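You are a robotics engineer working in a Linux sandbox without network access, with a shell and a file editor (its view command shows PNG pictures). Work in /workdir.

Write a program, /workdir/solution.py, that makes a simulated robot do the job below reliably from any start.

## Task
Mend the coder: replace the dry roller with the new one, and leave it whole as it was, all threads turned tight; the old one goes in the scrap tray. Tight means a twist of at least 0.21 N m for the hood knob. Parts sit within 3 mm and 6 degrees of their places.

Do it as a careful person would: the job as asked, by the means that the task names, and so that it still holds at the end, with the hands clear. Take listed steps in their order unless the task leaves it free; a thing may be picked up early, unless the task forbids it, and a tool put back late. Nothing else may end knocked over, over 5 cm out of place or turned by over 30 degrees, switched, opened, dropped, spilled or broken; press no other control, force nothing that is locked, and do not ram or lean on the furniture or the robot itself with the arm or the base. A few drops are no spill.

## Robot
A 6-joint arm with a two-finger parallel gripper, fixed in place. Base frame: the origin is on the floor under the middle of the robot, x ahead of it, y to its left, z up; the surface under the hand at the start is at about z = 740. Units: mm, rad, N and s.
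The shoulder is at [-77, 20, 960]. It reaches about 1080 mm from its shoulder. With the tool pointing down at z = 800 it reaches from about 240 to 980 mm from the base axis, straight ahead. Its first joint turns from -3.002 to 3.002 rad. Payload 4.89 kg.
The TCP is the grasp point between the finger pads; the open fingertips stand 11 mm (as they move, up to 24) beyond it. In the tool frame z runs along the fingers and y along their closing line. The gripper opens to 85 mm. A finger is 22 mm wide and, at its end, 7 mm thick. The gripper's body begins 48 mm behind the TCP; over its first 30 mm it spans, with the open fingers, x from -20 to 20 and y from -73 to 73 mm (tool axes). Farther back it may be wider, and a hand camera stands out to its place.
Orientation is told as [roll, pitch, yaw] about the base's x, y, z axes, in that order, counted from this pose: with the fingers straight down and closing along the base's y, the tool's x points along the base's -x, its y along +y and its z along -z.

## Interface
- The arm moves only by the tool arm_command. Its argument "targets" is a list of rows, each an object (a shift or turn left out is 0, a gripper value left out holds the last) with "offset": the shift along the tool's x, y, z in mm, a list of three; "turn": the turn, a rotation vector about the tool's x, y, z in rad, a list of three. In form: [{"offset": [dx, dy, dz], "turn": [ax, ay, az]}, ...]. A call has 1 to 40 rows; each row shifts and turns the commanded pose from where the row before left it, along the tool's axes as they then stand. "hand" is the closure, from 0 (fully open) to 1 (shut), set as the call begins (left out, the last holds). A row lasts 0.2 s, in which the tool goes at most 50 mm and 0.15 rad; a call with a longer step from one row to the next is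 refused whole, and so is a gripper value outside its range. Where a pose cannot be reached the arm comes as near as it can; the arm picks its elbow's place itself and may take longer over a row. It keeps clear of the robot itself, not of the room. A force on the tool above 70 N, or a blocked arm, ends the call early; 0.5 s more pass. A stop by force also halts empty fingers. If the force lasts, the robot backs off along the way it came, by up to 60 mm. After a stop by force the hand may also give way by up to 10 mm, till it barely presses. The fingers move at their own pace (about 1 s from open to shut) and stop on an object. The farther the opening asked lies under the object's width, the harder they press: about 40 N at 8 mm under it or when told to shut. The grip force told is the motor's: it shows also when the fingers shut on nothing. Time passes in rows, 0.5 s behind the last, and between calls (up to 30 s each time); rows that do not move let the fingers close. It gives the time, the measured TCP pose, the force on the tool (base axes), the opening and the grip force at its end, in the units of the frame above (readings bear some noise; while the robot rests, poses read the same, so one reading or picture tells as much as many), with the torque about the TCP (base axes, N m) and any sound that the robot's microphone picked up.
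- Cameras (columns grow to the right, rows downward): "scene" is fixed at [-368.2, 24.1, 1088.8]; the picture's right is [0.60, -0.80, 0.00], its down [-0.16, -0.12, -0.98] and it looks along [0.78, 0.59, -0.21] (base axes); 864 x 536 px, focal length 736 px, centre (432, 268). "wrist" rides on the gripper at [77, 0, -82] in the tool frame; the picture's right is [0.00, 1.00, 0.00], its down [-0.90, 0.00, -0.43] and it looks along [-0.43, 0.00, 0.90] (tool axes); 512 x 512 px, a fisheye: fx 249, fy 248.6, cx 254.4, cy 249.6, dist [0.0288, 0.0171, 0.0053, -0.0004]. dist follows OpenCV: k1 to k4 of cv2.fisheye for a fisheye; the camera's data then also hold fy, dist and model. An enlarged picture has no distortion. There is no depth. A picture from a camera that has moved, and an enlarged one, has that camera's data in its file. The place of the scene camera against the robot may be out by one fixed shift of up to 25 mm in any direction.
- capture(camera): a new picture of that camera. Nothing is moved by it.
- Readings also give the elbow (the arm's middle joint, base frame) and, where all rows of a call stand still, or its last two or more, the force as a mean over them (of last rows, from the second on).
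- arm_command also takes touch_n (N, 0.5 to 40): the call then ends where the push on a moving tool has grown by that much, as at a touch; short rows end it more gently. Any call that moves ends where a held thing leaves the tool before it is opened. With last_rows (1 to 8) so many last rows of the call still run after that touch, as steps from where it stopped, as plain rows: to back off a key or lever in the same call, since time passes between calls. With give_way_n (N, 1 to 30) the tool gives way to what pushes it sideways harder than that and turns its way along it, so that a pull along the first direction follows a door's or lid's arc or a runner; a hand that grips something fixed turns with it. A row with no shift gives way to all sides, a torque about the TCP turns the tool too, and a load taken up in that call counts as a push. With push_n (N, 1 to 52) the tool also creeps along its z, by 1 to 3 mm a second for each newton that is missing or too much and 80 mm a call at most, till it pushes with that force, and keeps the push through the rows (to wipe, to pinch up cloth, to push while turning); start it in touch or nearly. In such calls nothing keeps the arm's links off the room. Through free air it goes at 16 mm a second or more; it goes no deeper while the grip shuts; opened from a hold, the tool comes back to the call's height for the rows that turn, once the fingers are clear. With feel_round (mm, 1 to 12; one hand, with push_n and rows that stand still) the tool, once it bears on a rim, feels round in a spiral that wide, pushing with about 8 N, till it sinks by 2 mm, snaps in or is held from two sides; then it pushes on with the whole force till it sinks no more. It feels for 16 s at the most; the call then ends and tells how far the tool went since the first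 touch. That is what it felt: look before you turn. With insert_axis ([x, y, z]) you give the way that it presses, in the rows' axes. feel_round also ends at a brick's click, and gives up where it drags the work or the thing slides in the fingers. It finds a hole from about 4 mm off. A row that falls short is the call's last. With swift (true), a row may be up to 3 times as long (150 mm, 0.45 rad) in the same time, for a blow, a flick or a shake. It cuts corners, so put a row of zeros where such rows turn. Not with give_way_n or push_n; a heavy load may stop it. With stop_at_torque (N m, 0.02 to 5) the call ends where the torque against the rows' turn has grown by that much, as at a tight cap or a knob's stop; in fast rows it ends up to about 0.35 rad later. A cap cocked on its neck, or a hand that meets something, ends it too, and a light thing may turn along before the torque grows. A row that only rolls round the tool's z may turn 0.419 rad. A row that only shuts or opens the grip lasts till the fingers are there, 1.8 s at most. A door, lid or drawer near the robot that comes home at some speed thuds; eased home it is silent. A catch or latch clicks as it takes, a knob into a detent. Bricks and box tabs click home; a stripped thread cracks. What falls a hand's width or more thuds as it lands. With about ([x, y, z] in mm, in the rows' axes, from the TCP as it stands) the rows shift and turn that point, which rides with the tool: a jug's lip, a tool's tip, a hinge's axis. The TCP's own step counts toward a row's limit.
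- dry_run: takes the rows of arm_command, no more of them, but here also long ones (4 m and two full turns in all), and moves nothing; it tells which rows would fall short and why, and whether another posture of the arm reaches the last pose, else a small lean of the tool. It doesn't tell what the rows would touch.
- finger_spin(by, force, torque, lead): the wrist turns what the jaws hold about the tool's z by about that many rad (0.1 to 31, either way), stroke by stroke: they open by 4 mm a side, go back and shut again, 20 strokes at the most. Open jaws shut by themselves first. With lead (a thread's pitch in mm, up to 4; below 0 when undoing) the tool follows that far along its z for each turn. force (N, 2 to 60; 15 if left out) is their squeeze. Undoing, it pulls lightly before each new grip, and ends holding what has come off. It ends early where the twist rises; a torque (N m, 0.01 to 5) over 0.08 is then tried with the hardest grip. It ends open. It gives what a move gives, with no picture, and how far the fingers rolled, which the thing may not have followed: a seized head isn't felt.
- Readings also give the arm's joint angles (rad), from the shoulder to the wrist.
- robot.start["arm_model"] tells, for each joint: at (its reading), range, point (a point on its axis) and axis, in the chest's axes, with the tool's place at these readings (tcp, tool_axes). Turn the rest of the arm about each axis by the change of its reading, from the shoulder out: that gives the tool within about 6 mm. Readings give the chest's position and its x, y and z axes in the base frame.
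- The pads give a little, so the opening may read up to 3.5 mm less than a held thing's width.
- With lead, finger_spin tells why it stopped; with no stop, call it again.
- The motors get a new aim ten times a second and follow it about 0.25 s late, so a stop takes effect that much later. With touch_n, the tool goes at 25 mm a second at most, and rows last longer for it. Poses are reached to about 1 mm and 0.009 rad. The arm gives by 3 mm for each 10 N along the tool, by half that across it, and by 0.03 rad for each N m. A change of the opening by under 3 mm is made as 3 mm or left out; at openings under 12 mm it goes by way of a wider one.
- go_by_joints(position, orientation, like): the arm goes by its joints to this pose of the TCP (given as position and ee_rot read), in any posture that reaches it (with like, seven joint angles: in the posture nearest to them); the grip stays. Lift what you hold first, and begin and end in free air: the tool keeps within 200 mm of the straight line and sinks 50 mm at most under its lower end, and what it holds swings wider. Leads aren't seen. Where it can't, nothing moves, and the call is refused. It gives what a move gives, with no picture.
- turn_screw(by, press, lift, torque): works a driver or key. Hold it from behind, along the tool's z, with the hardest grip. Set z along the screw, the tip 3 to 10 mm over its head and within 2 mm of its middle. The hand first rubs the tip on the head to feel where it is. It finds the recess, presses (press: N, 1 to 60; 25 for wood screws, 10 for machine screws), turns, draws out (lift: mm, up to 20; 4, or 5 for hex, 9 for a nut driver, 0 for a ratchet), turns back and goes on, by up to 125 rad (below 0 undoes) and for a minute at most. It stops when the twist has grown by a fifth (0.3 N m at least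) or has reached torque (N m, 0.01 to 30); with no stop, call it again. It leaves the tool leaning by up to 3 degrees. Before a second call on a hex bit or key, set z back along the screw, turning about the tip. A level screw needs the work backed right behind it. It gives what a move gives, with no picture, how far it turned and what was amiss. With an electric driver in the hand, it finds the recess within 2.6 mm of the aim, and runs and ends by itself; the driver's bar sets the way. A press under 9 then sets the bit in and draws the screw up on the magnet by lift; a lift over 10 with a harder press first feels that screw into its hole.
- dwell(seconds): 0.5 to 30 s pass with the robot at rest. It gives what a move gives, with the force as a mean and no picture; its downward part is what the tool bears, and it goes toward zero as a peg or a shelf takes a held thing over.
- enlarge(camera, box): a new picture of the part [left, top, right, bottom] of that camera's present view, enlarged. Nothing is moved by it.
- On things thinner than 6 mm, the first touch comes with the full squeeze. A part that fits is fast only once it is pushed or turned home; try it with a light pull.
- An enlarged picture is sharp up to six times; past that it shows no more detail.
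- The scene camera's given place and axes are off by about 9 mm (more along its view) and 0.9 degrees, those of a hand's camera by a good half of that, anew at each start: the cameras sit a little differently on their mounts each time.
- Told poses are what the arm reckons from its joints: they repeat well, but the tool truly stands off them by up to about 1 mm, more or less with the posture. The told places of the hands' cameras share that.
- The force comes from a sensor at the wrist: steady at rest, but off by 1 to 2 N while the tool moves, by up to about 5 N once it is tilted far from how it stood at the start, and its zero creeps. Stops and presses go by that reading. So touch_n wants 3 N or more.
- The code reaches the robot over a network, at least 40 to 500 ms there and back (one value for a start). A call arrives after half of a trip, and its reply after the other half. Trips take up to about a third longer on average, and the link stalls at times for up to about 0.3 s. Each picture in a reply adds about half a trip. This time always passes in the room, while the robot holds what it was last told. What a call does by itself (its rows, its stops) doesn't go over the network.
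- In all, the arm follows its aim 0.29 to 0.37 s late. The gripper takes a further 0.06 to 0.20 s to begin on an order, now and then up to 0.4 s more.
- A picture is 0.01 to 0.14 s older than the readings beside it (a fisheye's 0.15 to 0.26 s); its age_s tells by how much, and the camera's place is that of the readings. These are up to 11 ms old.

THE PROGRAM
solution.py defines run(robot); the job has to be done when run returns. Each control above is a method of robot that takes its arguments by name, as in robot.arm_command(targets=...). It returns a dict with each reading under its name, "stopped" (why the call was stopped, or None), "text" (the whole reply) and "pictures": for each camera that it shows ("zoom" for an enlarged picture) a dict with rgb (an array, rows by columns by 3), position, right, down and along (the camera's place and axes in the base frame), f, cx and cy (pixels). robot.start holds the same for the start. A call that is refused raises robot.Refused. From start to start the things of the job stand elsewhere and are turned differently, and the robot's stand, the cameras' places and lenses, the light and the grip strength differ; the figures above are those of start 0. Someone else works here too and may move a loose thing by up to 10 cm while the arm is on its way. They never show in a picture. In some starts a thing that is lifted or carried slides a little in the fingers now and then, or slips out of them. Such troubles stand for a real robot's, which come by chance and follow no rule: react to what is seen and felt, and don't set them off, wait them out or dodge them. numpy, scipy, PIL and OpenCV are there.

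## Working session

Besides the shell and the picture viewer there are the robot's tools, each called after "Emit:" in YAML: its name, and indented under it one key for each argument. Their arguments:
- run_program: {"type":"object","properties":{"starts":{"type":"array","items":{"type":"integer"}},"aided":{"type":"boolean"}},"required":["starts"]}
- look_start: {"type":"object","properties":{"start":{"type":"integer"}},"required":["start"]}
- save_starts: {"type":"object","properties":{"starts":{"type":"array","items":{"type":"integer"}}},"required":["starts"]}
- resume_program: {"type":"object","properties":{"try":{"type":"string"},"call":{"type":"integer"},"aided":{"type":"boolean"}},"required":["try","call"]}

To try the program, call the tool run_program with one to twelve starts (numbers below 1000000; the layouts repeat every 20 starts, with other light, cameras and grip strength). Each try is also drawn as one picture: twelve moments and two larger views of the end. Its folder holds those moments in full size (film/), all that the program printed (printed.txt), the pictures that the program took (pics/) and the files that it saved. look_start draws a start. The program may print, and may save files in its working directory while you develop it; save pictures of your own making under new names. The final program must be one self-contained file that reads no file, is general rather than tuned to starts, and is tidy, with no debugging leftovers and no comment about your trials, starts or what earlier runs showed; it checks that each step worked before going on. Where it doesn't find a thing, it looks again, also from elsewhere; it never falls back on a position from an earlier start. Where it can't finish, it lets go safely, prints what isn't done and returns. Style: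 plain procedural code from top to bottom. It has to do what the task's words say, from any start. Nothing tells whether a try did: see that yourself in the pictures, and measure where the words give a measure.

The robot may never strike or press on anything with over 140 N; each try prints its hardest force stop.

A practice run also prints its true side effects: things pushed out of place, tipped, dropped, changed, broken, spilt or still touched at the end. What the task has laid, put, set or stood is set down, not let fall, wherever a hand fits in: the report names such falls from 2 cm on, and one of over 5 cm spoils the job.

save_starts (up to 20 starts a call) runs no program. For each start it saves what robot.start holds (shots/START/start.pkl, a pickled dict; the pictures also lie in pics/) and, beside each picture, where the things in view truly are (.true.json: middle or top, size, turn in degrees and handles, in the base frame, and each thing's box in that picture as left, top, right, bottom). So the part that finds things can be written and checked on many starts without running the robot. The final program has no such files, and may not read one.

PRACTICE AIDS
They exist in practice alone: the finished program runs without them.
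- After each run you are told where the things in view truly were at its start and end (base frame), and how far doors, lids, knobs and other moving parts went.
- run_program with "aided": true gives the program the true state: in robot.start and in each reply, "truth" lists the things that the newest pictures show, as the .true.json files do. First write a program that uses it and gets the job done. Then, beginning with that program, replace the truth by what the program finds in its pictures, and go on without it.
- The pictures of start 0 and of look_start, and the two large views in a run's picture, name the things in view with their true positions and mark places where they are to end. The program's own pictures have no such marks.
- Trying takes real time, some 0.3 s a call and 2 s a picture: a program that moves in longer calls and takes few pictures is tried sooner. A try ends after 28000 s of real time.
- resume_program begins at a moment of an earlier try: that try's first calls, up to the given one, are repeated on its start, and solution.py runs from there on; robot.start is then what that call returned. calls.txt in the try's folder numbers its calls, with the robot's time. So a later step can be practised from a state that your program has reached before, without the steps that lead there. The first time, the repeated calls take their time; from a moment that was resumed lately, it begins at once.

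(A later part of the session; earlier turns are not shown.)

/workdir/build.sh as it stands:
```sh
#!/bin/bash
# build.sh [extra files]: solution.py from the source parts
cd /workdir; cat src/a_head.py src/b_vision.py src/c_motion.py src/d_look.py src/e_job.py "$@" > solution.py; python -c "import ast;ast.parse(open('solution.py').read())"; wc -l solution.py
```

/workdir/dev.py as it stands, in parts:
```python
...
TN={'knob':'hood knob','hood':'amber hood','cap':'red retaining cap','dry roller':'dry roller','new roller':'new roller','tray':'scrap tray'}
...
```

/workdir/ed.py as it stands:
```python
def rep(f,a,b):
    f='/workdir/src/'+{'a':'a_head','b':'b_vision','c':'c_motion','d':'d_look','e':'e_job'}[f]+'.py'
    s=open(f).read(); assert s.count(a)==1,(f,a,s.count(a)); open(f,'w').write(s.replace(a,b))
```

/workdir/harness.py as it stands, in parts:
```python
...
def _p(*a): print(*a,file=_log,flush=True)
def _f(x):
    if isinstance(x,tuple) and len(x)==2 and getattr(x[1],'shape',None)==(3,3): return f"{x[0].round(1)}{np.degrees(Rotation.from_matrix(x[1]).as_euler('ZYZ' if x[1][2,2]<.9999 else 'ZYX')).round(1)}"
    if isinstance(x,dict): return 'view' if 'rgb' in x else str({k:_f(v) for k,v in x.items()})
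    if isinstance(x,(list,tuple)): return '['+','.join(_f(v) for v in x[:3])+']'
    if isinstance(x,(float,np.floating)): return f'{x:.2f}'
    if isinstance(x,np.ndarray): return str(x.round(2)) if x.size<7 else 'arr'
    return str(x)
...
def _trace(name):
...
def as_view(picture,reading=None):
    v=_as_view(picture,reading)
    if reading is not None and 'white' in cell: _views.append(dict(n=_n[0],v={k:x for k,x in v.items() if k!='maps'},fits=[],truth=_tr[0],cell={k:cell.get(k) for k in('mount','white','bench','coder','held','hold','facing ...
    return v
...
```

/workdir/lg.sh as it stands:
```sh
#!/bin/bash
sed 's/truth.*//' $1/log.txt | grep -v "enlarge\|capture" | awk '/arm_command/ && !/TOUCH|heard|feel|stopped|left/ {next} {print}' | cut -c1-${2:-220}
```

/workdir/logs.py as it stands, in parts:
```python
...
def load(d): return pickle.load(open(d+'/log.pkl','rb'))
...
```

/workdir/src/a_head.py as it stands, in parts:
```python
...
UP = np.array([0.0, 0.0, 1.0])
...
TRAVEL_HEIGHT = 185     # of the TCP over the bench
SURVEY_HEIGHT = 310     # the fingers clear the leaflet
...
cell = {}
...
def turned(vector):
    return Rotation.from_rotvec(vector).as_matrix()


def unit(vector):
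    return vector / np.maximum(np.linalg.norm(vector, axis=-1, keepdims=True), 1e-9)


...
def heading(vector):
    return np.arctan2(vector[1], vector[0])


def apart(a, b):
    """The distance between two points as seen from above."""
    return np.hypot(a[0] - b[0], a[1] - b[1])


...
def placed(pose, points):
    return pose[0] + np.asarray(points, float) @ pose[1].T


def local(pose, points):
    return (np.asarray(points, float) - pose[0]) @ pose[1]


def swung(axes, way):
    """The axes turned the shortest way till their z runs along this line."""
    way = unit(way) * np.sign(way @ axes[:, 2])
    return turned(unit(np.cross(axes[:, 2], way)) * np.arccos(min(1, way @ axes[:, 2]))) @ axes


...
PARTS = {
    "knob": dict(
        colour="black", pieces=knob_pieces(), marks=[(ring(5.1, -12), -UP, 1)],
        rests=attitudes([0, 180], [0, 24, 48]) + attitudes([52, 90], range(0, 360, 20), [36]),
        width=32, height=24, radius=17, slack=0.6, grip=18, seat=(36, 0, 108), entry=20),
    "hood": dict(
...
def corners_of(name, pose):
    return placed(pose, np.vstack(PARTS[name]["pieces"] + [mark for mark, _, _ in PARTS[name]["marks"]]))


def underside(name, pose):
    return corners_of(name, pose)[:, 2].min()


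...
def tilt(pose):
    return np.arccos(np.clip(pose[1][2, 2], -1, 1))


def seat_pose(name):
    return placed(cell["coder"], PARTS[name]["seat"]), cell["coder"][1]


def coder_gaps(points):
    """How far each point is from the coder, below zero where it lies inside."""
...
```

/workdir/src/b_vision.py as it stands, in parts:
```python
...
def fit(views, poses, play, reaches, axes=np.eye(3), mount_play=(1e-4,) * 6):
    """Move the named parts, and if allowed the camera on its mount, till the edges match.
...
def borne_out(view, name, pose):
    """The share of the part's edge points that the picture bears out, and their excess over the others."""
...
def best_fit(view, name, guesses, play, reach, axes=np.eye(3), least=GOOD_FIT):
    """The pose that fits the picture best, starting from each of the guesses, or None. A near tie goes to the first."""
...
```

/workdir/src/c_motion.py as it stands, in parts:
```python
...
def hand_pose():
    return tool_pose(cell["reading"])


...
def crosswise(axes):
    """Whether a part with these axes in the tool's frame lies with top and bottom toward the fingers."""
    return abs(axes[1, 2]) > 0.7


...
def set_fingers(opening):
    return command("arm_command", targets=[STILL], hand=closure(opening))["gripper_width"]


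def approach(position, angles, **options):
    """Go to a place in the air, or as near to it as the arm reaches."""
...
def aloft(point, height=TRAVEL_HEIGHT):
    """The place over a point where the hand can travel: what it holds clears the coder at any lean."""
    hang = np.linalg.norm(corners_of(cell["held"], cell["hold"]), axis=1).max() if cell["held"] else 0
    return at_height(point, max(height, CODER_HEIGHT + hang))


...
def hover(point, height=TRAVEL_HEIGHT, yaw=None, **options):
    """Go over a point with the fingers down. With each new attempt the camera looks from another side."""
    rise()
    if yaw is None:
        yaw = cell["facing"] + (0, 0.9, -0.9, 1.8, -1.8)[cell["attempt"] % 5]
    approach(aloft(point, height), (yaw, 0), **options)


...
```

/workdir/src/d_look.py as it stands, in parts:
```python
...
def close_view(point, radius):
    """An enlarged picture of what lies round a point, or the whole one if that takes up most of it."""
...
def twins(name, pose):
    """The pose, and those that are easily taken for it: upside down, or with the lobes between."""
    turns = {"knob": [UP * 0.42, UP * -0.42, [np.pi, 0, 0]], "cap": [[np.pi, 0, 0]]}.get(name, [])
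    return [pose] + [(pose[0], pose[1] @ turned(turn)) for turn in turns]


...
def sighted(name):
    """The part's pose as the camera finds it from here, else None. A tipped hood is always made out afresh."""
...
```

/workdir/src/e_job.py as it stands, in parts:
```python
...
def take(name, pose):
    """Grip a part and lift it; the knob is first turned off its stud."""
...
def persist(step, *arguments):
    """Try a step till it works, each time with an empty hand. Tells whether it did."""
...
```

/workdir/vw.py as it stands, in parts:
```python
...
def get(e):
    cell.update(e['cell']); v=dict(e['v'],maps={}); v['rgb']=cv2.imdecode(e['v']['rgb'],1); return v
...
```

```bash
cd /workdir && cat t27.py && cat vw.py && cat t25.py && ls runs | tail -8 && ls runs/024*
```

```text
import sys,glob; sys.argv=['','runs/020_start13']
exec(open('vw.py').read().split("if __name__")[0]); exec(open('src/c_motion.py').read()); exec(open('src/d_look.py').read())
M={};ims=[]
for d in sorted(glob.glob('runs/02[2-9]_*')):
    for e in pickle.load(open(d+'/views.pkl','rb')):
        if not e['fits'] or e['fits'][-1][0]!='hood' or not e['cell'].get('coder') or e['cell']['held']: continue
        t=[t for t in e['truth'] or [] if t['name']==TN['hood'] and 'centre' in t]
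        if not t or 3<t[0]['tilt']<177: continue
        t=t[0]; c=np.array(t['centre']); dist=np.linalg.norm(e['v']['position']-c)
        if dist<190: continue
        v=get(e)
        if np.abs(project(v,c)-256).max()>130: continue
        r=c,turned(UP*np.radians(t['yaw']))@turned([np.radians(t['tilt']),0,0])
        P=[fit([v],{'hood':(r[0],r[1]@turned(x))},(4,4,.2,.002,.002,.15),(5,3,2,1,.6))[0]['hood'] for x in np.pi*np.eye(4)[[3,0,1,2],:3]]
        B=[borne_out(v,'hood',p) for p in P]; s=np.array([b[1] for b in B]); m=s[0]-s[1:]
        k=('seat' if c[2]>800 else 'bench')+str(round(t['tilt']/180)); M.setdefault(k,[]).append([*np.clip(m,-999,999),B[0][0]*100])
        if m.min()<5: print(d[5:],e['n'],k,int(dist),s,round(B[0][0],2)); ims.append(overlay(v,{'hood':P[0]}))
for k,m in M.items(): print(k,len(m),np.percentile(m,[0,10,50],axis=0).round().tolist())
if ims: sheet(ims[:8],4,380,'w/a.png')
exec(open('/workdir/dev.py').read())
import sys
d=sys.argv[1]; W=pickle.load(open(d+'/views.pkl','rb'))
def get(e):
    cell.update(e['cell']); v=dict(e['v'],maps={}); v['rgb']=cv2.imdecode(e['v']['rgb'],1); return v
if __name__=='__main__':
  want=[int(a) for a in sys.argv[2:]]; ims=[]
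  for e in W:
    if e['n'] not in want: continue
    v=get(e)
    if not e['fits']: ims.append(overlay(v,{})); continue
    n,G,a,r=e['fits'][-1]
    if r is None:
        reaches=[x for x in (12,8,5,3,2,1,.6) if x<=a[1]]
        P=[fit([v],{n:g},a[0],reaches,*a[2:3])[0][n] for g in G] or [None]; r=max(P,key=lambda p:borne_out(v,n,p)[0]) if G else None
    im=overlay(v,{n:r} if r else {}); cv2.putText(im,f"{e['n']} {n} {borne_out(v,n,r)[0] if r else 0:.2f} {'' if e['fits'][-1][3] else 'FAILED'}",(5,25),0,.7,(255,0,0),2); ims.append(im)
  sheet(ims,min(3,len(ims)),512,'w/a.png')
import sys,glob; A=sys.argv[1:]; sys.argv=['','runs/020_start13']
exec(open('vw.py').read().split("if __name__")[0]); exec(open('src/c_motion.py').read()); exec(open('src/d_look.py').read())
ims=[]
for a in A:
    d,k=a.split(':'); e=[e for e in pickle.load(open('runs/'+d+'/views.pkl','rb')) if e['n']==int(k)][0]; v=get(e)
    if e['fits']:
        n,G,_,r=e['fits'][-1]; im=overlay(v,{n:r} if r else {})
    else:
        im=v['rgb'].copy(); b=bare_bench(v); im[b]=im[b]//2+np.array([0,100,0],np.uint8)
    cv2.putText(im,a,(5,25),0,.7,(255,0,0),2); ims.append(im)
sheet(ims,min(len(ims),3),480,'w/a.png')
024_start40
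024_start41
024_start42
024_start43
024_start44
024_start45
024_start46
024_start48
runs/024_start36:
calls.txt
film
film.png
log.txt
pics
printed.txt
solution.py
views.pkl

runs/024_start37:
calls.txt
film
film.png
log.txt
pics
printed.txt
solution.py
views.pkl

runs/024_start38:
calls.txt
film
film.png
log.txt
pics
printed.txt
solution.py
views.pkl

runs/024_start39:
calls.txt
film
film.png
log.txt
pics
printed.txt
solution.py
views.pkl

runs/024_start40:
calls.txt
film
film.png
log.txt
pics
printed.txt
solution.py
views.pkl

runs/024_start41:
calls.txt
film
film.png
log.txt
pics
printed.txt
solution.py
views.pkl

runs/024_start42:
calls.txt
film
film.png
log.txt
pics
printed.txt
solution.py
views.pkl

runs/024_start43:
calls.txt
film
film.png
log.txt
pics
printed.txt
solution.py
views.pkl

runs/024_start44:
calls.txt
film
film.png
log.txt
pics
printed.txt
solution.py
views.pkl

runs/024_start45:
calls.txt
film
film.png
log.txt
pics
printed.txt
solution.py
views.pkl

runs/024_start46:
calls.txt
film
film.png
log.txt
pics
printed.txt
solution.py
views.pkl

runs/024_start48:
calls.txt
film
film.png
log.txt
pics
printed.txt
solution.py
views.pkl
```

```bash
cd /workdir && cat dev.py && time python t27.py
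```

```text
import glob,pickle,time
exec(open('/workdir/src/a_head.py').read()); exec(open('/workdir/src/b_vision.py').read())
from logs import *
np.set_printoptions(precision=2,suppress=True,linewidth=200)
cell['mount']=np.zeros(6); cell['bench']=740.
TN={'knob':'hood knob','hood':'amber hood','cap':'red retaining cap','dry roller':'dry roller','new roller':'new roller','tray':'scrap tray'}
def V(e): return as_view(e['pic'],dict(position=e['pos'],ee_rot=Rotation.from_matrix(e['R']@FINGERS_DOWN).as_euler('xyz'),gripper_width=e['w']))
def T(e,n):
    t=e['truth'][TN[n]]; return np.array(t['centre']),turned(UP*np.radians(t['yaw']))
def overlay(v,poses,reach=1):
    im=v['rgb'].copy(); im[~usable_map(v)]=im[~usable_map(v)]//2+np.array([0,0,80],np.uint8)
    for n,p in poses.items():
        pts,nr,f,ok=matched_edges(v,n,p,reach); px=project(v,placed(p,pts))
        for a,b,c,o in zip(px,f,nr,ok): cv2.circle(im,tuple(np.round(a*8).astype(int)),8,(0,255,0) if o and abs((a-b)@c)<.5 else (255,0,255),-1,shift=3)
    return im
def setup(d,L,M=None):
    cell['mount']=np.zeros(6) if M is None else M[d]; cell['white']=bench_colour(V(L[0])); c=T(L[0],'hood'); cell['coder']=(c[0]*[1,1,0]+UP*740,c[1])
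def TT(L,i,n):
    while TN[n] not in L[i]['truth']: i-=1
    p=T(L[i],n)
    return (p[0],p[1]@turned(UP*np.radians(-18))) if n=='knob' else p
def rv(A,B): return np.degrees(Rotation.from_matrix(B@A.T).as_rotvec())
022_start22 239 bench0 190 [ 94  80 -53  90] 0.82
022_start28 400 bench1 251 [21 16  6 21] 0.74
022_start30 244 bench0 192 [ 89  77 -35  85] 0.81
022_start33 57 seat0 192 [ 88  84 -50  77] 0.81
022_start33 218 bench0 192 [ 79  72 -58  78] 0.78
023_start34 76 bench1 299 [ -9  34 -80  29] 0.65
023_start34 227 bench1 190 [125 -61 145  14] 0.88
024_start36 291 bench1 282 [137  40 141  38] 0.97
024_start37 399 bench0 248 [137   2  90 168] 0.86
024_start37 448 bench0 248 [173 182  64 156] 0.92
024_start38 81 seat0 190 [-17  58 -75  76] 0.64
024_start39 72 seat0 209 [96 56 96 90] 0.81
024_start41 246 bench1 190 [164 -34 164  31] 0.97
024_start41 323 seat0 215 [121 -39  95 119] 0.86
024_start42 53 seat0 216 [111  88  78 137] 0.82
024_start42 83 seat0 213 [148 181  32 171] 0.86
024_start42 85 seat0 213 [69 74 14 64] 0.87
024_start42 273 seat0 215 [ 72 -19  61 151] 0.77
024_start43 279 seat0 214 [119 -12  78 150] 0.85
024_start44 291 bench0 249 [ 83 161  30 141] 0.79
024_start45 269 seat0 215 [114 -56  85 170] 0.83
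024_start46 241 seat0 215 [ 63 -37  45  77] 0.79
024_start46 243 seat0 215 [ 61 -63  35 107] 0.75
024_start46 249 seat0 190 [-42  29 -76  25] 0.61
024_start46 341 seat0 215 [114 -72  84 146] 0.83
seat0 77 [[-75.0, 0.0, -93.0, 61.0], [19.0, 26.0, -24.0, 77.0], [86.0, 117.0, 32.0, 87.0]]
bench0 53 [[-78.0, 5.0, -58.0, 72.0], [12.0, 33.0, 5.0, 79.0], [96.0, 139.0, 52.0, 93.0]]
bench1 15 [[-43.0, -20.0, -38.0, 65.0], [29.0, -2.0, 31.0, 77.0], [98.0, 65.0, 133.0, 93.0]]
real	0m14.588s
user	0m14.398s
sys	0m0.351s
```

View /workdir/w/a.png

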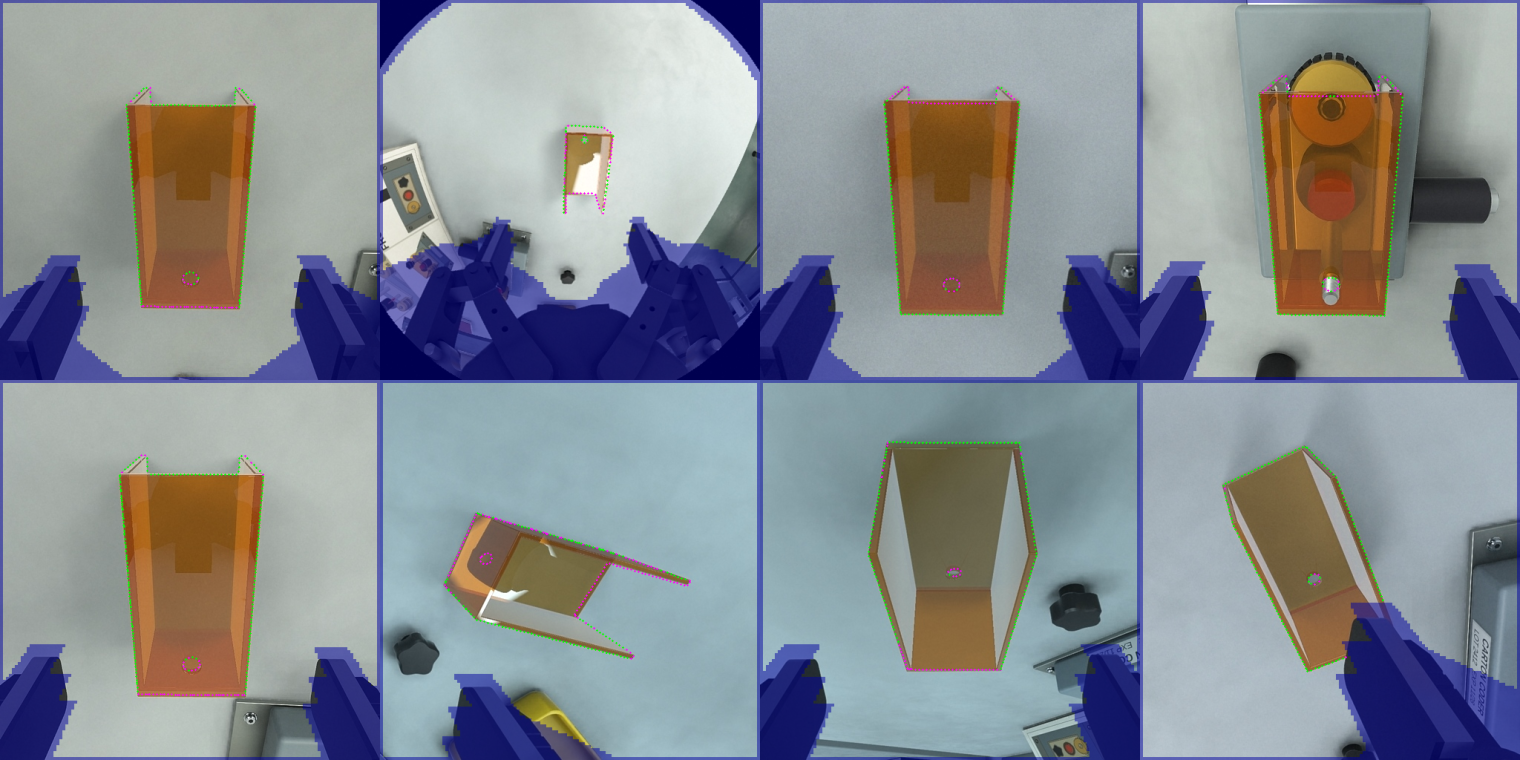

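```bash
cd /workdir && ./lg.sh runs/024_start38 170 | sed -n 1,200p | grep -n "park\|!!\|locate\|take" | head -40; grep -n "capture" runs/024_start38/log.txt | cut -c1-40 | head -20
```

```text
13:take_off knob
14:locate knob
16:take knob [ 620.9 -370.   847.9][-107.9   -0.    -0. ]
24:park
35:take_off hood
36:locate hood
38:take hood [ 621.  -334.2  806. ][-89.8  -0.   -0. ]
43:!! DROPPED hood [620.0, -334.1, 930.5]
44:!! take the hood slipped out of the fingers
45:!! take_off the hood slipped out of the fingers
46:take_off hood
47:locate hood
58:take hood [ 619.8 -334.2  807.1][-47.9 179.8  41.8]
69:park
73:!! park there is no room on the bench for the hood
74:!! take_off there is no room on the bench for the hood
75:park
79:!! park there is no room on the bench for the hood
80:park
84:!! park there is no room on the bench for the hood
85:park
89:!! park there is no room on the bench for the hood
90:park
94:!! park there is no room on the bench for the hood
95:park
99:!! park there is no room on the bench for the hood
100:park
104:!! park there is no room on the bench for the hood
105:park
109:!! park there is no room on the bench for the hood
110:park
114:!! park there is no room on the bench for the hood
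115:park
119:!! park there is no room on the bench for the hood
120:park
123:!! park there is no room on the bench for the hood
124:park
128:!! park there is no room on the bench for the hood
129:park
133:!! park there is no room on the bench for the hood
2:      1 capture  truth [('new rolle', 
4:      4 capture  truth [('new rolle', 
32:      24 capture  truth [('new rolle'
76:      54 capture  truth [('new rolle'
83:      59 capture  truth [('new rolle'
86:      61 capture  truth [('new rolle'
99:      70 capture  truth [('new rolle'
103:      71 capture  truth [('new rolle
109:      74 capture  truth [('new rolle
117:      77 capture  truth [('new rolle
126:      83 capture  truth [('new rolle
131:      85 capture  truth [('new rolle
139:      90 capture  truth [('new rolle
147:      93 capture  truth [('new rolle
148:      94 capture  truth [('new rolle
155:      97 capture  truth [('new rolle
156:      98 capture  truth [('new rolle
163:      101 capture  truth [('new roll
164:      102 capture  truth [('new roll
171:      105 capture  truth [('new roll
```

```bash
cd /workdir && sed -n 120,150p runs/024_start38/log.txt | cut -c1-260; python t25.py 024_start38:24 024_start38:83 024_start38:93 024_start38:97
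```

```text
      80 arm_command {'touch_n': 4} t 330.0 [618.6, -286.0, 885.7] [0.003, -0.551, -1.567] F [-0.76, -0.49, 2.45] T [0.17, -0.15, 0.09] w 80.0 j7 0.983 
      81 enlarge [129, 129, 360, 359] truth [('new rolle', [453.0, -479.0, 756.0], 54.0, 0), ('amber hoo', [620.0, -334.0, 806.0], -90.0, 0), ('hood knob', [478.0, -276.0, 752.0], 34.0, 0), ('dry rolle', [620.0, -328.0, 798.0], -90.0, 0), ('scrap tra', [546.0,
   fit 81 hood 1 from [ 619.8 -334.2  807.1][-47.9 179.8  41.8] -> None  0.1s
   fit 81 hood 1 from [ 619.8 -334.2  807.1][-47.9 179.8  41.8] -> None  0.1s
   fit 81 hood 1 from [ 619.8 -334.2  807.1][-47.9 179.8  41.8] -> [ 620.2 -333.8  807.1][-50.9 179.8  38.8] 0.60 0.1s
      82 arm_command {'touch_n': 4} t 332.8 [619.1, -304.1, 856.1] [-0.006, -0.548, -1.562] F [-0.78, -0.55, 2.64] T [0.22, -0.11, 0.05] w 80.0 j7 0.955 
      83 capture  truth [('new rolle', [453.0, -479.0, 756.0], 54.0, 0), ('amber hoo', [620.0, -334.0, 806.0], -90.0, 0), ('hood knob', [478.0, -276.0, 752.0], 34.0, 0), ('dry rolle', [620.0, -328.0, 798.0], -90.0, 0), ('scrap tra', [546.0, -103.0, 755.0], -11
   fit 83 hood 1 from [ 619.8 -334.2  807.1][-47.9 179.8  41.8] -> None  0.1s
   fit 83 hood 1 from [ 619.8 -334.2  807.1][-47.9 179.8  41.8] -> None  0.0s
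   fit 83 hood 1 from [ 619.8 -334.2  807.1][-47.9 179.8  41.8] -> [ 620.  -333.6  807.1][-52.3 179.8  37.8] 0.59 0.0s
      84 arm_command {'touch_n': 4} t 335.6 [619.2, -322.4, 825.8] [0.003, -0.544, -1.567] F [-0.63, -0.11, 2.09] T [0.16, -0.12, 0.07] w 80.0 j7 0.925 
      85 capture  truth [('new rolle', [453.0, -479.0, 756.0], 54.0, 0), ('amber hoo', [620.0, -334.0, 806.0], -90.0, 0), ('red retai', [620.0, -328.0, 822.0], -90.0, 0), ('hood knob', [478.0, -276.0, 752.0], 34.0, 0), ('dry rolle', [620.0, -328.0, 798.0], -90
   fit 85 hood 1 from [ 619.8 -334.2  807.1][-47.9 179.8  41.8] -> None  0.1s
   fit 85 hood 1 from [ 619.8 -334.2  807.1][-47.9 179.8  41.8] -> None  0.1s
   fit 85 hood 1 from [ 619.8 -334.2  807.1][-47.9 179.8  41.8] -> [ 620.6 -333.4  807.1][-50.9 179.8  38.4] 0.62 0.1s
      86 arm_command {'hand': 0.44} t 338.1 [619.4, -322.3, 826.0] [0.003, -0.544, -1.567] F [-0.53, -0.17, 2.36] T [0.17, -0.12, 0.09] w 56.0 j7 0.925 
      87 arm_command {} t 340.2 [619.4, -322.5, 846.0] [0.003, -0.544, -1.567] F [-0.54, -0.01, 0.48] T [0.08, -0.05, -0.01] w 56.0 j7 0.925 
      89 arm_command {} t 342.3 [619.5, -322.6, 943.1] [0.003, -0.544, -1.567] F [-0.82, -0.32, 0.75] T [0.1, -0.08, 0.02] w 56.0 j7 0.925 
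park
      90 capture  truth [('new rolle', [453.0, -479.0, 756.0], 54.0, 0), ('amber hoo', [619.0, -334.0, 923.0], -90.0, 0), ('red retai', [620.0, -328.0, 822.0], -90.0, 0), ('hood knob', [478.0, -276.0, 752.0], 34.0, 0), ('dry rolle', [620.0, -328.0, 798.0], -90
   fit 90 hood 1 from [ 619.9 -334.5  924.2][-44.1 179.8  45.7] -> None  0.1s
   fit 90 hood 13 from [ 619.9 -334.5  924.2][-44.1 179.8  45.7] -> [ 620.6 -333.7  923.6][-104.7  179.4  -15.4] 0.68 0.5s
   hold True [ 0.6  1.  22.5] lean 149.4
!! park there is no room on the bench for the hood
!! take_off there is no room on the bench for the hood
park
      92 arm_command {} t 346.8 [620.4, -333.5, 943.1] [0.0, 0.0, 0.0] F [-0.69, -0.35, -0.94] T [0.02, -0.06, -0.02] w 56.0 j7 -0.744 
      93 capture  truth [('new rolle', [453.0, -479.0, 756.0], 54.0, 0), ('amber hoo', [620.0, -334.0, 920.0], 0.0, 31), ('red retai', [620.0, -328.0, 822.0], -90.0, 0), ('hood knob', [478.0, -276.0, 752.0], 34.0, 0), ('dry rolle', [620.0, -328.0, 798.0], -90.
      94 capture  truth [('new rolle', [453.0, -479.0, 756.0], 54.0, 0), ('amber hoo', [620.0, -334.0, 920.0], 0.0, 31), ('red retai', [620.0, -328.0, 822.0], -90.0, 0), ('hood knob', [478.0, -276.0, 752.0], 34.0, 0), ('dry rolle', [620.0, -328.0, 798.0], -90.
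   fit 94 hood 1 from [ 619.8 -332.5  920.6][180.  149.4 179.6] -> None  0.1s
   fit 94 hood 13 from [ 619.8 -332.5  920.6][180.  149.4 179.6] -> [ 625.7 -332.8  931.1][-179.3  149.   179.6] 0.69 0.6s
```

View /workdir/w/a.png

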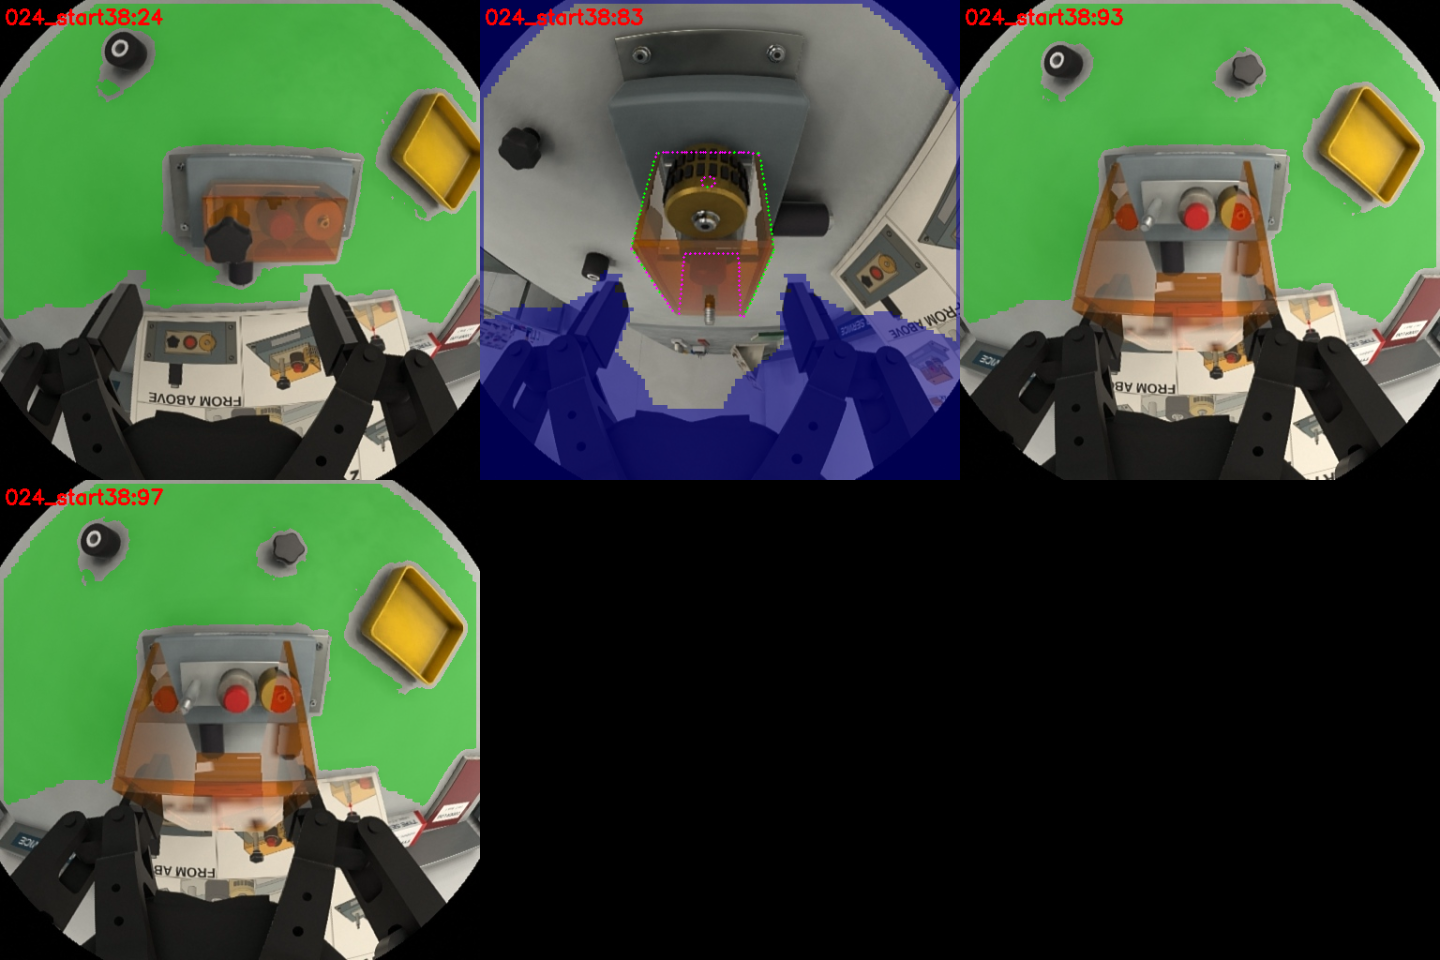

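```bash
cd /workdir && cat ed.py && cat > e12.py <<'EOF'
from ed import rep
rep('a','''def swung(axes, way):
    """The axes turned the shortest way till their z runs along this line."""
    way = unit(way) * np.sign(way @ axes[:, 2])
    return turned(unit(np.cross(axes[:, 2], way)) * np.arccos(min(1, way @ axes[:, 2]))) @ axes
''','''def swung(axes, line, which=2):
    """The axes turned the shortest way till their z, or another of them, runs along this line."""
    axis = axes[:, which]
    way = unit(line) * np.sign(line @ axis)
    return turned(unit(np.cross(axis, way)) * np.arccos(min(1, way @ axis))) @ axes
''')
rep('a','''# The coder's base, motor, print wheel with the spindle, and stud: (x range, y range, top).
CODER_BLOCKS = [((-88, 82), (-50, 50), 36), ((10, 42), (50, 105), 34), ((-72, 12), (-22, 22), 89), ((31, 41), (-5, 5), 108)]
HOOD_BLOCK = ((-56, 56), (-28, 28), 96)
''','''# What stands on the bench in the coder's frame, as (x range, y range, top).
BASE = (-88, 82), (-50, 50), 36
MOTOR = (10, 42), (50, 105), 34
WHEEL_AND_SPINDLE = (-72, 12), (-22, 22), 89
STUD = (31, 41), (-5, 5), 108
SEATED_HOOD = (-56, 56), (-28, 28), 96
''')
rep('a','''def coder_gaps(points):
    """How far each point is from the coder, below zero where it lies inside."""
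    x, y, z = local(cell["coder"], points).T
    hooded = "hood" in cell["seen"] and on_seat("hood", cell["seen"]["hood"])
    gaps = [np.max([left - x, x - right, front - y, y - back, z - top], axis=0)
            for (left, right), (front, back), top in CODER_BLOCKS + ([HOOD_BLOCK] if hooded else [])]
    return np.min(gaps, axis=0)


def on_seat(name, pose):
    return apart(pose[0], seat_pose(name)[0]) < 4 and pose[0][2] < seat_pose(name)[0][2] + 12 and tilt(pose) < 0.2
''','''def on_seat(name, pose):
    return apart(pose[0], seat_pose(name)[0]) < 4 and pose[0][2] < seat_pose(name)[0][2] + 12 and tilt(pose) < 0.2


def coder_gap(points, blocks):
    """How near the points come to these blocks of the coder, below zero if one lies inside."""
    x, y, z = local(cell["coder"], points).T
    return min(np.max([left - x, x - right, front - y, y - back, z - top], axis=0).min()
               for (left, right), (front, back), top in blocks)


def sunk(name, pose):
    """How deep a part with this pose would lie in the bench or in the coder's base."""
    in_base = -coder_gap(corners_of(name, pose), [BASE]) if "coder" in cell else 0
    return max(0, cell["bench"] - underside(name, pose), in_base)
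''')
rep('b','''        sunk = max(0, cell["bench"] - 2 - underside(name, pose))
        if share > least:
            good.append((excess + 8 * (pose is poses[0]) - 10 * sunk, pose))
''','''        if share > least and sunk(name, pose) < 15:
            good.append((excess + 8 * (pose is poses[0]) - 10 * max(sunk(name, pose), 2), pose))
''')
rep('c','''    square = axes[:, 2] * ([0, 1, 0] if crosswise(axes) else [1, 0, 1])
    cell["held"], cell["hold"] = name, (local(hand, pose[0]), swung(axes, square))
''','''    if name == "hood" or crosswise(axes):
        axes = swung(axes, np.eye(3)[1], 2 if crosswise(axes) else 1)
    else:
        axes = swung(axes, axes[:, 2] * [1, 0, 1])
    cell["held"], cell["hold"] = name, (local(hand, pose[0]), axes)
''')
rep('d','''    return crowded + np.clip(8 - coder_gaps(points).min(), 0, 20) ** 2 / 8
''','''    hooded = "hood" in cell["seen"] and on_seat("hood", cell["seen"]["hood"])
    gap = coder_gap(points, [BASE, MOTOR, WHEEL_AND_SPINDLE, STUD] + [SEATED_HOOD] * int(hooded))
    return crowded + np.clip(8 - gap, 0, 20) ** 2 / 8
''')
rep('d','''        levels = [0, 36, 80] if''','''        levels = [0, 36, 76, 96] if''')
rep('d','''    found = best_fit(view, name, twins(name, (middle, axes)), (3, 1, 4, 0.002, 0.02, 0.2), 5, tool, 0.72)
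''','''    spin = 0.2 if name == "knob" else 0.01
    found = best_fit(view, name, twins(name, (middle, axes)), (3, 1, 4, 0.002, 0.02, spin), 5, tool, 0.7)
''')
rep('d','''(5, 1, 5, 0.002, 0.1, 0.2), 5, tool, 0.6)''','''(5, 1, 5, 0.002, 0.1, spin), 5, tool, 0.6)''')
rep('d','''def locate(name):
''','''def hood_from_all_sides(pose):
    """The hood's pose by three slanting views. It is clear and nearly a plain box, so that one view can mislead."""
    views = []
    for yaw in cell["facing"] + np.array([-1.3, 1.3, 0]):
        hover(pose[0] - turned(UP * yaw) @ [50, 0, 0], yaw=yaw)
        views.append(close_view(pose[0], 90))
    turns = Rotation.from_euler("XZ", list(itertools.product(range(0, 360, 90), (0, 180))), degrees=True).as_matrix()
    poses = [fit(views, {"hood": (pose[0], pose[1] @ turn)}, (5, 5, 5, 0.1, 0.1, 0.15), (8, 5, 3, 2, 1, 0.6))[0]["hood"]
             for turn in turns]
    hover(pose[0])
    return max(poses, key=lambda found: sum(max(borne_out(view, "hood", found)[1], -300) for view in views))


def locate(name):
''')
rep('d','''    if name in cell["seen"]:
        lookouts.insert(0, (cell["seen"][name][0], TRAVEL_HEIGHT))
''','''    last = cell["seen"].get(name)
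    if last:
        lookouts.insert(0, (last[0], TRAVEL_HEIGHT))
''')
rep('d','''            pose = sighted(name)
        if pose:
            cell["seen"][name] = pose
''','''            pose = sighted(name)
        if pose and name == "hood" and (cell["attempt"] or not last or apart(pose[0], last[0]) > 10):
            pose = hood_from_all_sides(pose)
        if pose:
            cell["seen"][name] = pose
''')
rep('e','''    """Set the held part down on a bare spot before the coder. A second try looks at the bench anew."""
    name = cell["held"]
    if not cell["room"]:
        hover(cell["coder"][0], yaw=cell["facing"])
''','''    """Set the held part down on a bare spot, best before the coder. A second try looks at the bench from higher up."""
    name = cell["held"]
    if not cell["room"]:
        hover(placed(cell["coder"], [0, -60, 0]), SURVEY_HEIGHT)
''')
rep('e','''    cost = np.hypot(x, y) + stretch + 6 * np.maximum(PARTS[name]["radius"] + 70 - room, 0) + 1000 * (y > -100)
''','''    spare = room - PARTS[name]["radius"]
    cost = np.hypot(x, y) + stretch + 3 * np.maximum(y + 100, 0) + 6 * np.maximum(70 - spare, 0) + 1e4 * (spare < 22)
''')
rep('e','''    if room[best] < PARTS[name]["radius"] + 15:''','''    if spare[best] < 22:''')
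rep('e','''        if hand_pose()[0][2] < goal[2] + 2.5:''','''        if hand_pose()[0][2] < goal[2] + (4 if name == "hood" else 2.5):''')
EOF
python e12.py && ./build.sh
```

```text
def rep(f,a,b):
    f='/workdir/src/'+{'a':'a_head','b':'b_vision','c':'c_motion','d':'d_look','e':'e_job'}[f]+'.py'
    s=open(f).read(); assert s.count(a)==1,(f,a,s.count(a)); open(f,'w').write(s.replace(a,b))
1191 solution.py
```

```bash
cd /workdir && cat > exp2.py <<'EOF'


# ======== experiment: hood dropped again and again
import random,os
_rnd=random.Random(os.urandom(8))
_trace('hood_from_all_sides')
def _exp(robot):
    start = robot.start
    chest = np.array(start["chest position"], float), np.array(start["chest axes"], float).T
    cell.update({"robot": robot, "reading": start, "bench": 740.0, "mount": np.zeros(6), "held": None, "seen": {},
                 "room": None, "in vain": [], "set down": set(), "pivot": placed(chest, start["arm_model"]["point"][0]),
                 "first view": as_view(start["pictures"]["wrist"], start)})
    cell["aim"] = hand_pose()
    persist(measure_coder); persist(take_off,'knob')
    def once():
        cell['attempt']=max(cell['attempt'],1)
        pose=locate('hood'); _p('VOTE',_n[0],_f(pose),[(t['centre'],t['yaw'],t['tilt']) for t in _tr[0] or [] if t['name']=='amber hood' and 'centre' in t])
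        take('hood',pose)
        p=placed(cell['coder'],[_rnd.uniform(-120,120),_rnd.uniform(-200,-60),0])
        approach(aloft(p),(cell['facing']+_rnd.uniform(-1.5,1.5),_rnd.uniform(-.5,.9)))
        cell['held']=None; set_fingers(85)
    for i in range(6): persist(once)
_run=_exp
EOF
./build.sh harness.py exp2.py
```

```text
1277 solution.py
```

Emit:
run_program:
  starts: [36,38,41,44,28,34]
  aided: true

```text
start 36: the program ran to its end; ended at 608 s after 253 calls; force stops 0; side effects: coder hood was dropped, not set down; picture: runs/025_start36/film.png
truly, at the start (base frame, mm): new roller middle [374.0, -456.0, 756.0], turned -72.0 degrees; amber hood middle [620.0, -484.0, 806.0], turned -90.0 degrees; hood knob middle [620.0, -520.0, 848.0], turned -90.0 degrees; scrap tray top [643.0, -192.0, 744.0], turned -80.0 degrees; scrap tray middle [643.0, -192.0, 755.0], turned -80.0 degrees
truly, at the end (base frame, mm): new roller middle [370.0, -456.0, 756.0], turned -74.0 degrees; amber hood middle [472.0, -437.0, 770.0], turned -122.0 degrees; red retaining cap middle [620.0, -478.0, 822.0], turned -90.0 degrees; hood knob middle [478.0, -510.0, 752.0], turned 39.0 degrees; dry roller middle [620.0, -478.0, 798.0], turned -90.0 degrees; scrap tray top [643.0, -192.0, 744.0], turned -80.0 degrees; scrap tray middle [643.0, -192.0, 755.0], turned -80.0 degrees; leaflet middle [871.0, -453.0, 873.0], turned -89.0 degrees

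start 38: the program ran to its end; ended at 552 s after 254 calls; force stops 0; side effects: coder hood was dropped, not set down; picture: runs/025_start38/film.png
truly, at the start (base frame, mm): new roller middle [453.0, -479.0, 756.0], turned 54.0 degrees; amber hood middle [620.0, -334.0, 806.0], turned -90.0 degrees; hood knob middle [620.0, -370.0, 848.0], turned -90.0 degrees; scrap tray top [546.0, -103.0, 744.0], turned -117.0 degrees
truly, at the end (base frame, mm): new roller middle [447.0, -504.0, 756.0], turned 49.0 degrees; amber hood middle [569.0, -187.0, 770.0], turned 30.0 degrees; red retaining cap middle [620.0, -328.0, 822.0], turned -90.0 degrees; hood knob middle [453.0, -362.0, 756.0], turned 34.0 degrees; dry roller middle [620.0, -328.0, 798.0], turned -90.0 degrees; scrap tray top [530.0, -77.0, 744.0], turned -131.0 degrees; scrap tray middle [530.0, -77.0, 755.0], turned -131.0 degrees; leaflet middle [887.0, -304.0, 873.0], turned -87.0 degrees

start 41: the program ran to its end; ended at 599 s after 257 calls; force stops 0; side effects: coder hood was dropped, not set down; picture: runs/025_start41/film.png
truly, at the start (base frame, mm): new roller middle [591.0, 331.0, 756.0], turned 138.0 degrees; amber hood middle [675.0, 344.0, 806.0], turned -45.0 degrees; hood knob middle [700.0, 318.0, 848.0], turned -45.0 degrees; dry roller middle [670.0, 348.0, 798.0], turned -45.0 degrees; scrap tray top [450.0, 385.0, 744.0], turned -21.0 degrees
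truly, at the end (base frame, mm): new roller middle [591.0, 330.0, 756.0], turned 138.0 degrees; amber hood middle [394.0, 364.0, 790.0], turned 151.0 degrees; red retaining cap middle [670.0, 348.0, 822.0], turned -45.0 degrees; hood knob middle [487.0, 115.0, 752.0], turned -158.0 degrees; dry roller middle [670.0, 348.0, 798.0], turned -45.0 degrees; scrap tray top [377.0, 356.0, 744.0], turned -127.0 degrees; scrap tray middle [377.0, 356.0, 755.0], turned -127.0 degrees; leaflet middle [865.0, 470.0, 873.0], turned -51.0 degrees

start 44: the program ran to its end; ended at 640 s after 405 calls; force stops 0; side effects: coder hood on the floor; coder hood was dropped, not set down; picture: runs/025_start44/film.png
truly, at the start (base frame, mm): new roller middle [506.0, 512.0, 756.0], turned -119.0 degrees; amber hood middle [484.0, 620.0, 806.0], turned 0.0 degrees; hood knob middle [520.0, 620.0, 848.0], turned 0.0 degrees; scrap tray top [214.0, 710.0, 744.0], turned 20.0 degrees
truly, at the end (base frame, mm): new roller middle [501.0, 521.0, 756.0], turned -110.0 degrees; red retaining cap middle [478.0, 620.0, 822.0], turned 0.0 degrees; hood knob middle [394.0, 475.0, 752.0], turned 69.0 degrees; dry roller middle [478.0, 620.0, 798.0], turned 0.0 degrees; scrap tray top [214.0, 710.0, 744.0], turned 20.0 degrees
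Trying again: the hood is nowhere to be seen.
Trying again: the arm does not reach that far.
Trying again: the arm does not reach that far.
Trying again: the arm does not reach that far.
Trying again: the arm does not reach that far.
Trying again: the arm does not reach that far.
Trying again: the arm does not reach that far.
Trying again: the arm does not reach that far.
Trying again: the arm does not reach that far.
Trying again: the arm does not reach that far.
Trying again: the arm does not reach that far.
Trying again: the arm does not reach that far.
Trying again: the arm does not reach that far.
Trying again: the arm does not reach that far.
Trying again: the arm does not reach that far.
Trying again: the arm does not reach that far.
Trying again: the arm does not reach that far.
Trying again: the arm does not reach that far.
Trying again: the arm does not reach that far.
Trying again: the arm does not reach that far.

start 28: the program ran to its end; ended at 570 s after 260 calls; force stops 0; side effects: coder hood was dropped, not set down; picture: runs/025_start28/film.png
truly, at the start (base frame, mm): new roller middle [520.0, 580.0, 756.0], turned -174.0 degrees; amber hood middle [384.0, 720.0, 806.0], turned 0.0 degrees; hood knob middle [420.0, 720.0, 848.0], turned 0.0 degrees; scrap tray top [163.0, 553.0, 744.0], turned 8.0 degrees; scrap tray middle [163.0, 553.0, 755.0], turned 8.0 degrees
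truly, at the end (base frame, mm): new roller middle [539.0, 571.0, 756.0], turned 145.0 degrees; amber hood middle [333.0, 552.0, 770.0], turned 20.0 degrees; red retaining cap middle [378.0, 720.0, 822.0], turned 0.0 degrees; hood knob middle [271.0, 654.0, 756.0], turned -87.0 degrees; dry roller middle [378.0, 720.0, 798.0], turned -2.0 degrees; scrap tray top [161.0, 552.0, 744.0], turned 8.0 degrees; scrap tray middle [161.0, 552.0, 755.0], turned 8.0 degrees; leaflet middle [400.0, 946.0, 873.0], turned 16.0 degrees

start 34: the program ran to its end; ended at 611 s after 282 calls; force stops 0; side effects: coder hood was dropped, not set down; picture: runs/025_start34/film.png
truly, at the start (base frame, mm): new roller middle [682.0, -596.0, 756.0], turned -3.0 degrees; amber hood middle [670.0, -434.0, 806.0], turned -90.0 degrees; hood knob middle [670.0, -470.0, 848.0], turned -90.0 degrees; scrap tray top [513.0, -249.0, 744.0], turned -85.0 degrees
truly, at the end (base frame, mm): new roller middle [682.0, -596.0, 756.0], turned -3.0 degrees; amber hood middle [434.0, -378.0, 770.0], turned -7.0 degrees; red retaining cap middle [670.0, -428.0, 822.0], turned -90.0 degrees; hood knob middle [576.0, -409.0, 754.0], turned 132.0 degrees; dry roller middle [670.0, -428.0, 798.0], turned -90.0 degrees; scrap tray top [504.0, -240.0, 744.0], turned -87.0 degrees; scrap tray middle [504.0, -240.0, 755.0], turned -87.0 degrees; leaflet middle [894.0, -543.0, 873.0], turned -80.0 degrees
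Trying again: the hood does not lie as it did.
```

```bash
cd /workdir && cat > t28.py <<'EOF'
import sys,glob; A=sys.argv[1:]; sys.argv=['','runs/020_start13']
exec(open('vw.py').read().split("if __name__")[0]); exec(open('src/c_motion.py').read()); exec(open('src/d_look.py').read())
import re
TURNS=Rotation.from_euler("XZ", list(itertools.product(range(0, 360, 90), (0, 180))), degrees=True).as_matrix()
ims=[]
for d in sorted(glob.glob('runs/'+A[0]+'_*')):
    W=pickle.load(open(d+'/views.pkl','rb')); L=open(d+'/log.txt').read().split('\n')
    for i,l in enumerate(L):
        if not l.startswith('hood_from_all_sides'): continue
        n0=max(int(m.group(1)) for m in (re.match(r'\s+(\d+) ',x) for x in L[max(0,i-30):i]) if m)
        E=[e for e in W if e['n']>n0][:3]; V3=[get(e) for e in E]
        t=[t for e in E for t in e['truth'] if t['name']==TN['hood'] and 'centre' in t]
        num=[float(x) for x in re.findall(r'-?\d+\.?\d*',l)]
        p=np.array(num[:3]),Rotation.from_euler('ZYZ',num[3:6],degrees=True).as_matrix()
        P=[fit(V3,{'hood':(p[0],p[1]@T_)},(5,5,5,.1,.1,.15),(8,5,3,2,1,.6))[0]['hood'] for T_ in TURNS]
        S=np.array([[max(borne_out(v,'hood',q)[1],-300) for v in V3] for q in P]); s=S.sum(1); b=s.argmax(); q=P[b]
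        print(d[5:],n0,'truth',t[0]['centre'],t[0]['yaw'],t[0]['tilt'],'| got',q[0].round(1),round(np.degrees(heading(q[1][:,0]))),round(np.degrees(tilt(q))),'vote',b,S[b],'margin',s[b]-np.sort(s)[-2])
EOF
python t28.py 025
```

```text
025_start28 53 truth [384.0, 720.0, 806.0] 0.0 0 | got [385.3 719.  808.2] 0 1 vote 0 [113  92 194] margin 225
025_start28 94 truth [267.0, 551.0, 788.0] 10.0 160 | got [268.  551.2 789.3] 10 160 vote 7 [157 148 177] margin 115
025_start28 129 truth [449.0, 556.0, 768.0] 85.0 90 | got [450.4 555.5 770.5] 85 91 vote 5 [193   4 178] margin 58
025_start28 163 truth [308.0, 530.0, 768.0] 70.0 90 | got [309.4 529.6 770.1] 70 90 vote 7 [ -4 179 198] margin 44
025_start28 198 truth [374.0, 557.0, 768.0] 109.0 90 | got [375.2 556.  770.1] 109 90 vote 4 [ 10 199 213] margin 92
025_start28 233 truth [441.0, 537.0, 770.0] 38.0 180 | got [441.9 536.4 771.9] 38 179 vote 0 [-42 178 209] margin 156
025_start34 53 truth [670.0, -434.0, 806.0] -90.0 0 | got [ 669.8 -432.4  807.5] -89 1 vote 0 [-142   -3  184] margin 163
025_start34 88 truth [643.0, -713.0, 770.0] 152.0 180 | got [ 643.2 -711.2  772.1] 152 179 vote 0 [-110  203  191] margin 251
025_start34 127 truth [460.0, -394.0, 770.0] -124.0 180 | got [ 459.6 -393.6  771.8] -123 179 vote 5 [ 22 -81 171] margin 228
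025_start34 161 truth [436.0, -318.0, 770.0] 94.0 0 | got [ 435.6 -316.3  771.2] 95 1 vote 0 [  70 -170  171] margin 77
025_start34 183 truth [436.0, -318.0, 770.0] 94.0 0 | got [ 435.5 -316.3  771.4] 95 1 vote 0 [  55 -219  117] margin 58
025_start34 219 truth [610.0, -291.0, 772.0] 44.0 176 | got [ 610.  -290.6  775.3] 45 176 vote 5 [-55  63   7] margin 310
025_start34 254 truth [500.0, -509.0, 768.0] -61.0 90 | got [ 500.2 -507.3  769.5] -61 90 vote 0 [ -2 -11 173] margin 73
025_start36 54 truth [620.0, -484.0, 806.0] -90.0 0 | got [ 619.5 -483.4  807.4] -90 1 vote 0 [  1  55 223] margin 206
025_start36 87 truth [369.0, -563.0, 770.0] -171.0 0 | got [ 369.  -562.9  771.3] -171 0 vote 0 [189 184 243] margin 130
025_start36 122 truth [420.0, -405.0, 768.0] 89.0 90 | got [ 419.4 -405.1  769.6] 89 90 vote 5 [201 229 144] margin 47
025_start36 157 truth [312.0, -268.0, 770.0] 143.0 180 | got [ 311.3 -267.3  771.1] 143 180 vote 0 [211 181 212] margin 346
025_start36 192 truth [512.0, -655.0, 796.0] 15.0 90 | got [ 512.2 -654.8  797.2] 20 90 vote 0 [139 165 239] margin 287
025_start36 226 truth [478.0, -430.0, 770.0] 99.0 0 | got [ 477.9 -429.6  771.5] 99 1 vote 0 [220 190 183] margin 209
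025_start38 53 truth [620.0, -334.0, 806.0] -90.0 0 | got [ 620.3 -333.7  807.5] -90 0 vote 0 [188 154 221] margin 203
025_start38 87 truth [504.0, -477.0, 768.0] 156.0 90 | got [ 504.9 -476.8  769.6] 157 90 vote 4 [189  69 165] margin 70
025_start38 122 truth [374.0, -204.0, 768.0] 30.0 90 | got [ 374.9 -204.1  769.7] 31 91 vote 4 [185  33 182] margin 1
025_start38 157 truth [356.0, -338.0, 770.0] -12.0 180 | got [ 356.  -338.6  771.6] -12 179 vote 0 [218 -44 171] margin 147
025_start38 192 truth [437.0, -261.0, 770.0] 20.0 180 | got [ 437.6 -260.9  771.5] 21 180 vote 0 [119  22 205] margin 109
025_start38 227 truth [440.0, -317.0, 770.0] 12.0 180 | got [ 440.3 -317.6  771.7] 12 179 vote 0 [181 -13 181] margin 62
025_start41 53 truth [675.0, 344.0, 806.0] -45.0 0 | got [674.  343.8 807.4] -45 1 vote 0 [ 21 164 203] margin 217
025_start41 87 truth [644.0, 173.0, 770.0] -134.0 180 | got [643.6 172.7 771.7] -133 179 vote 0 [ 30 106 121] margin 264
025_start41 124 truth [529.0, 294.0, 786.0] 149.0 16 | got [529.1 294.  786.6] 149 16 vote 0 [ 86 112 181] margin 112
025_start41 159 truth [519.0, 364.0, 768.0] 74.0 90 | got [518.8 363.7 769.2] 74 90 vote 1 [ 32 191 102] margin 99
025_start41 194 truth [532.0, 261.0, 796.0] -102.0 90 | got [531.5 260.8 797.4] 19 90 vote 0 [100 160 202] margin 266
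025_start41 230 truth [513.0, 217.0, 770.0] 83.0 180 | got [512.6 216.7 771.8] 83 180 vote 0 [ 15 197 219] margin 166
025_start44 62 truth [484.0, 620.0, 806.0] 0.0 0 | got [482.8 620.5 806.5] 1 0 vote 0 [ -72 -226  214] margin 158
025_start44 96 truth [486.0, 432.0, 768.0] -171.0 90 | got [484.9 431.8 769.7] -170 88 vote 1 [167 -60 -46] margin 42
025_start44 143 truth [704.0, 244.0, 768.0] 126.0 90 | got [702.4 243.9 769.6] 127 90 vote 5 [-227   46  212] margin 35
025_start44 178 truth [625.0, 382.0, 768.0] -47.0 90 | got [624.  381.2 769.7] -47 90 vote 1 [-205  144  137] margin 107
```

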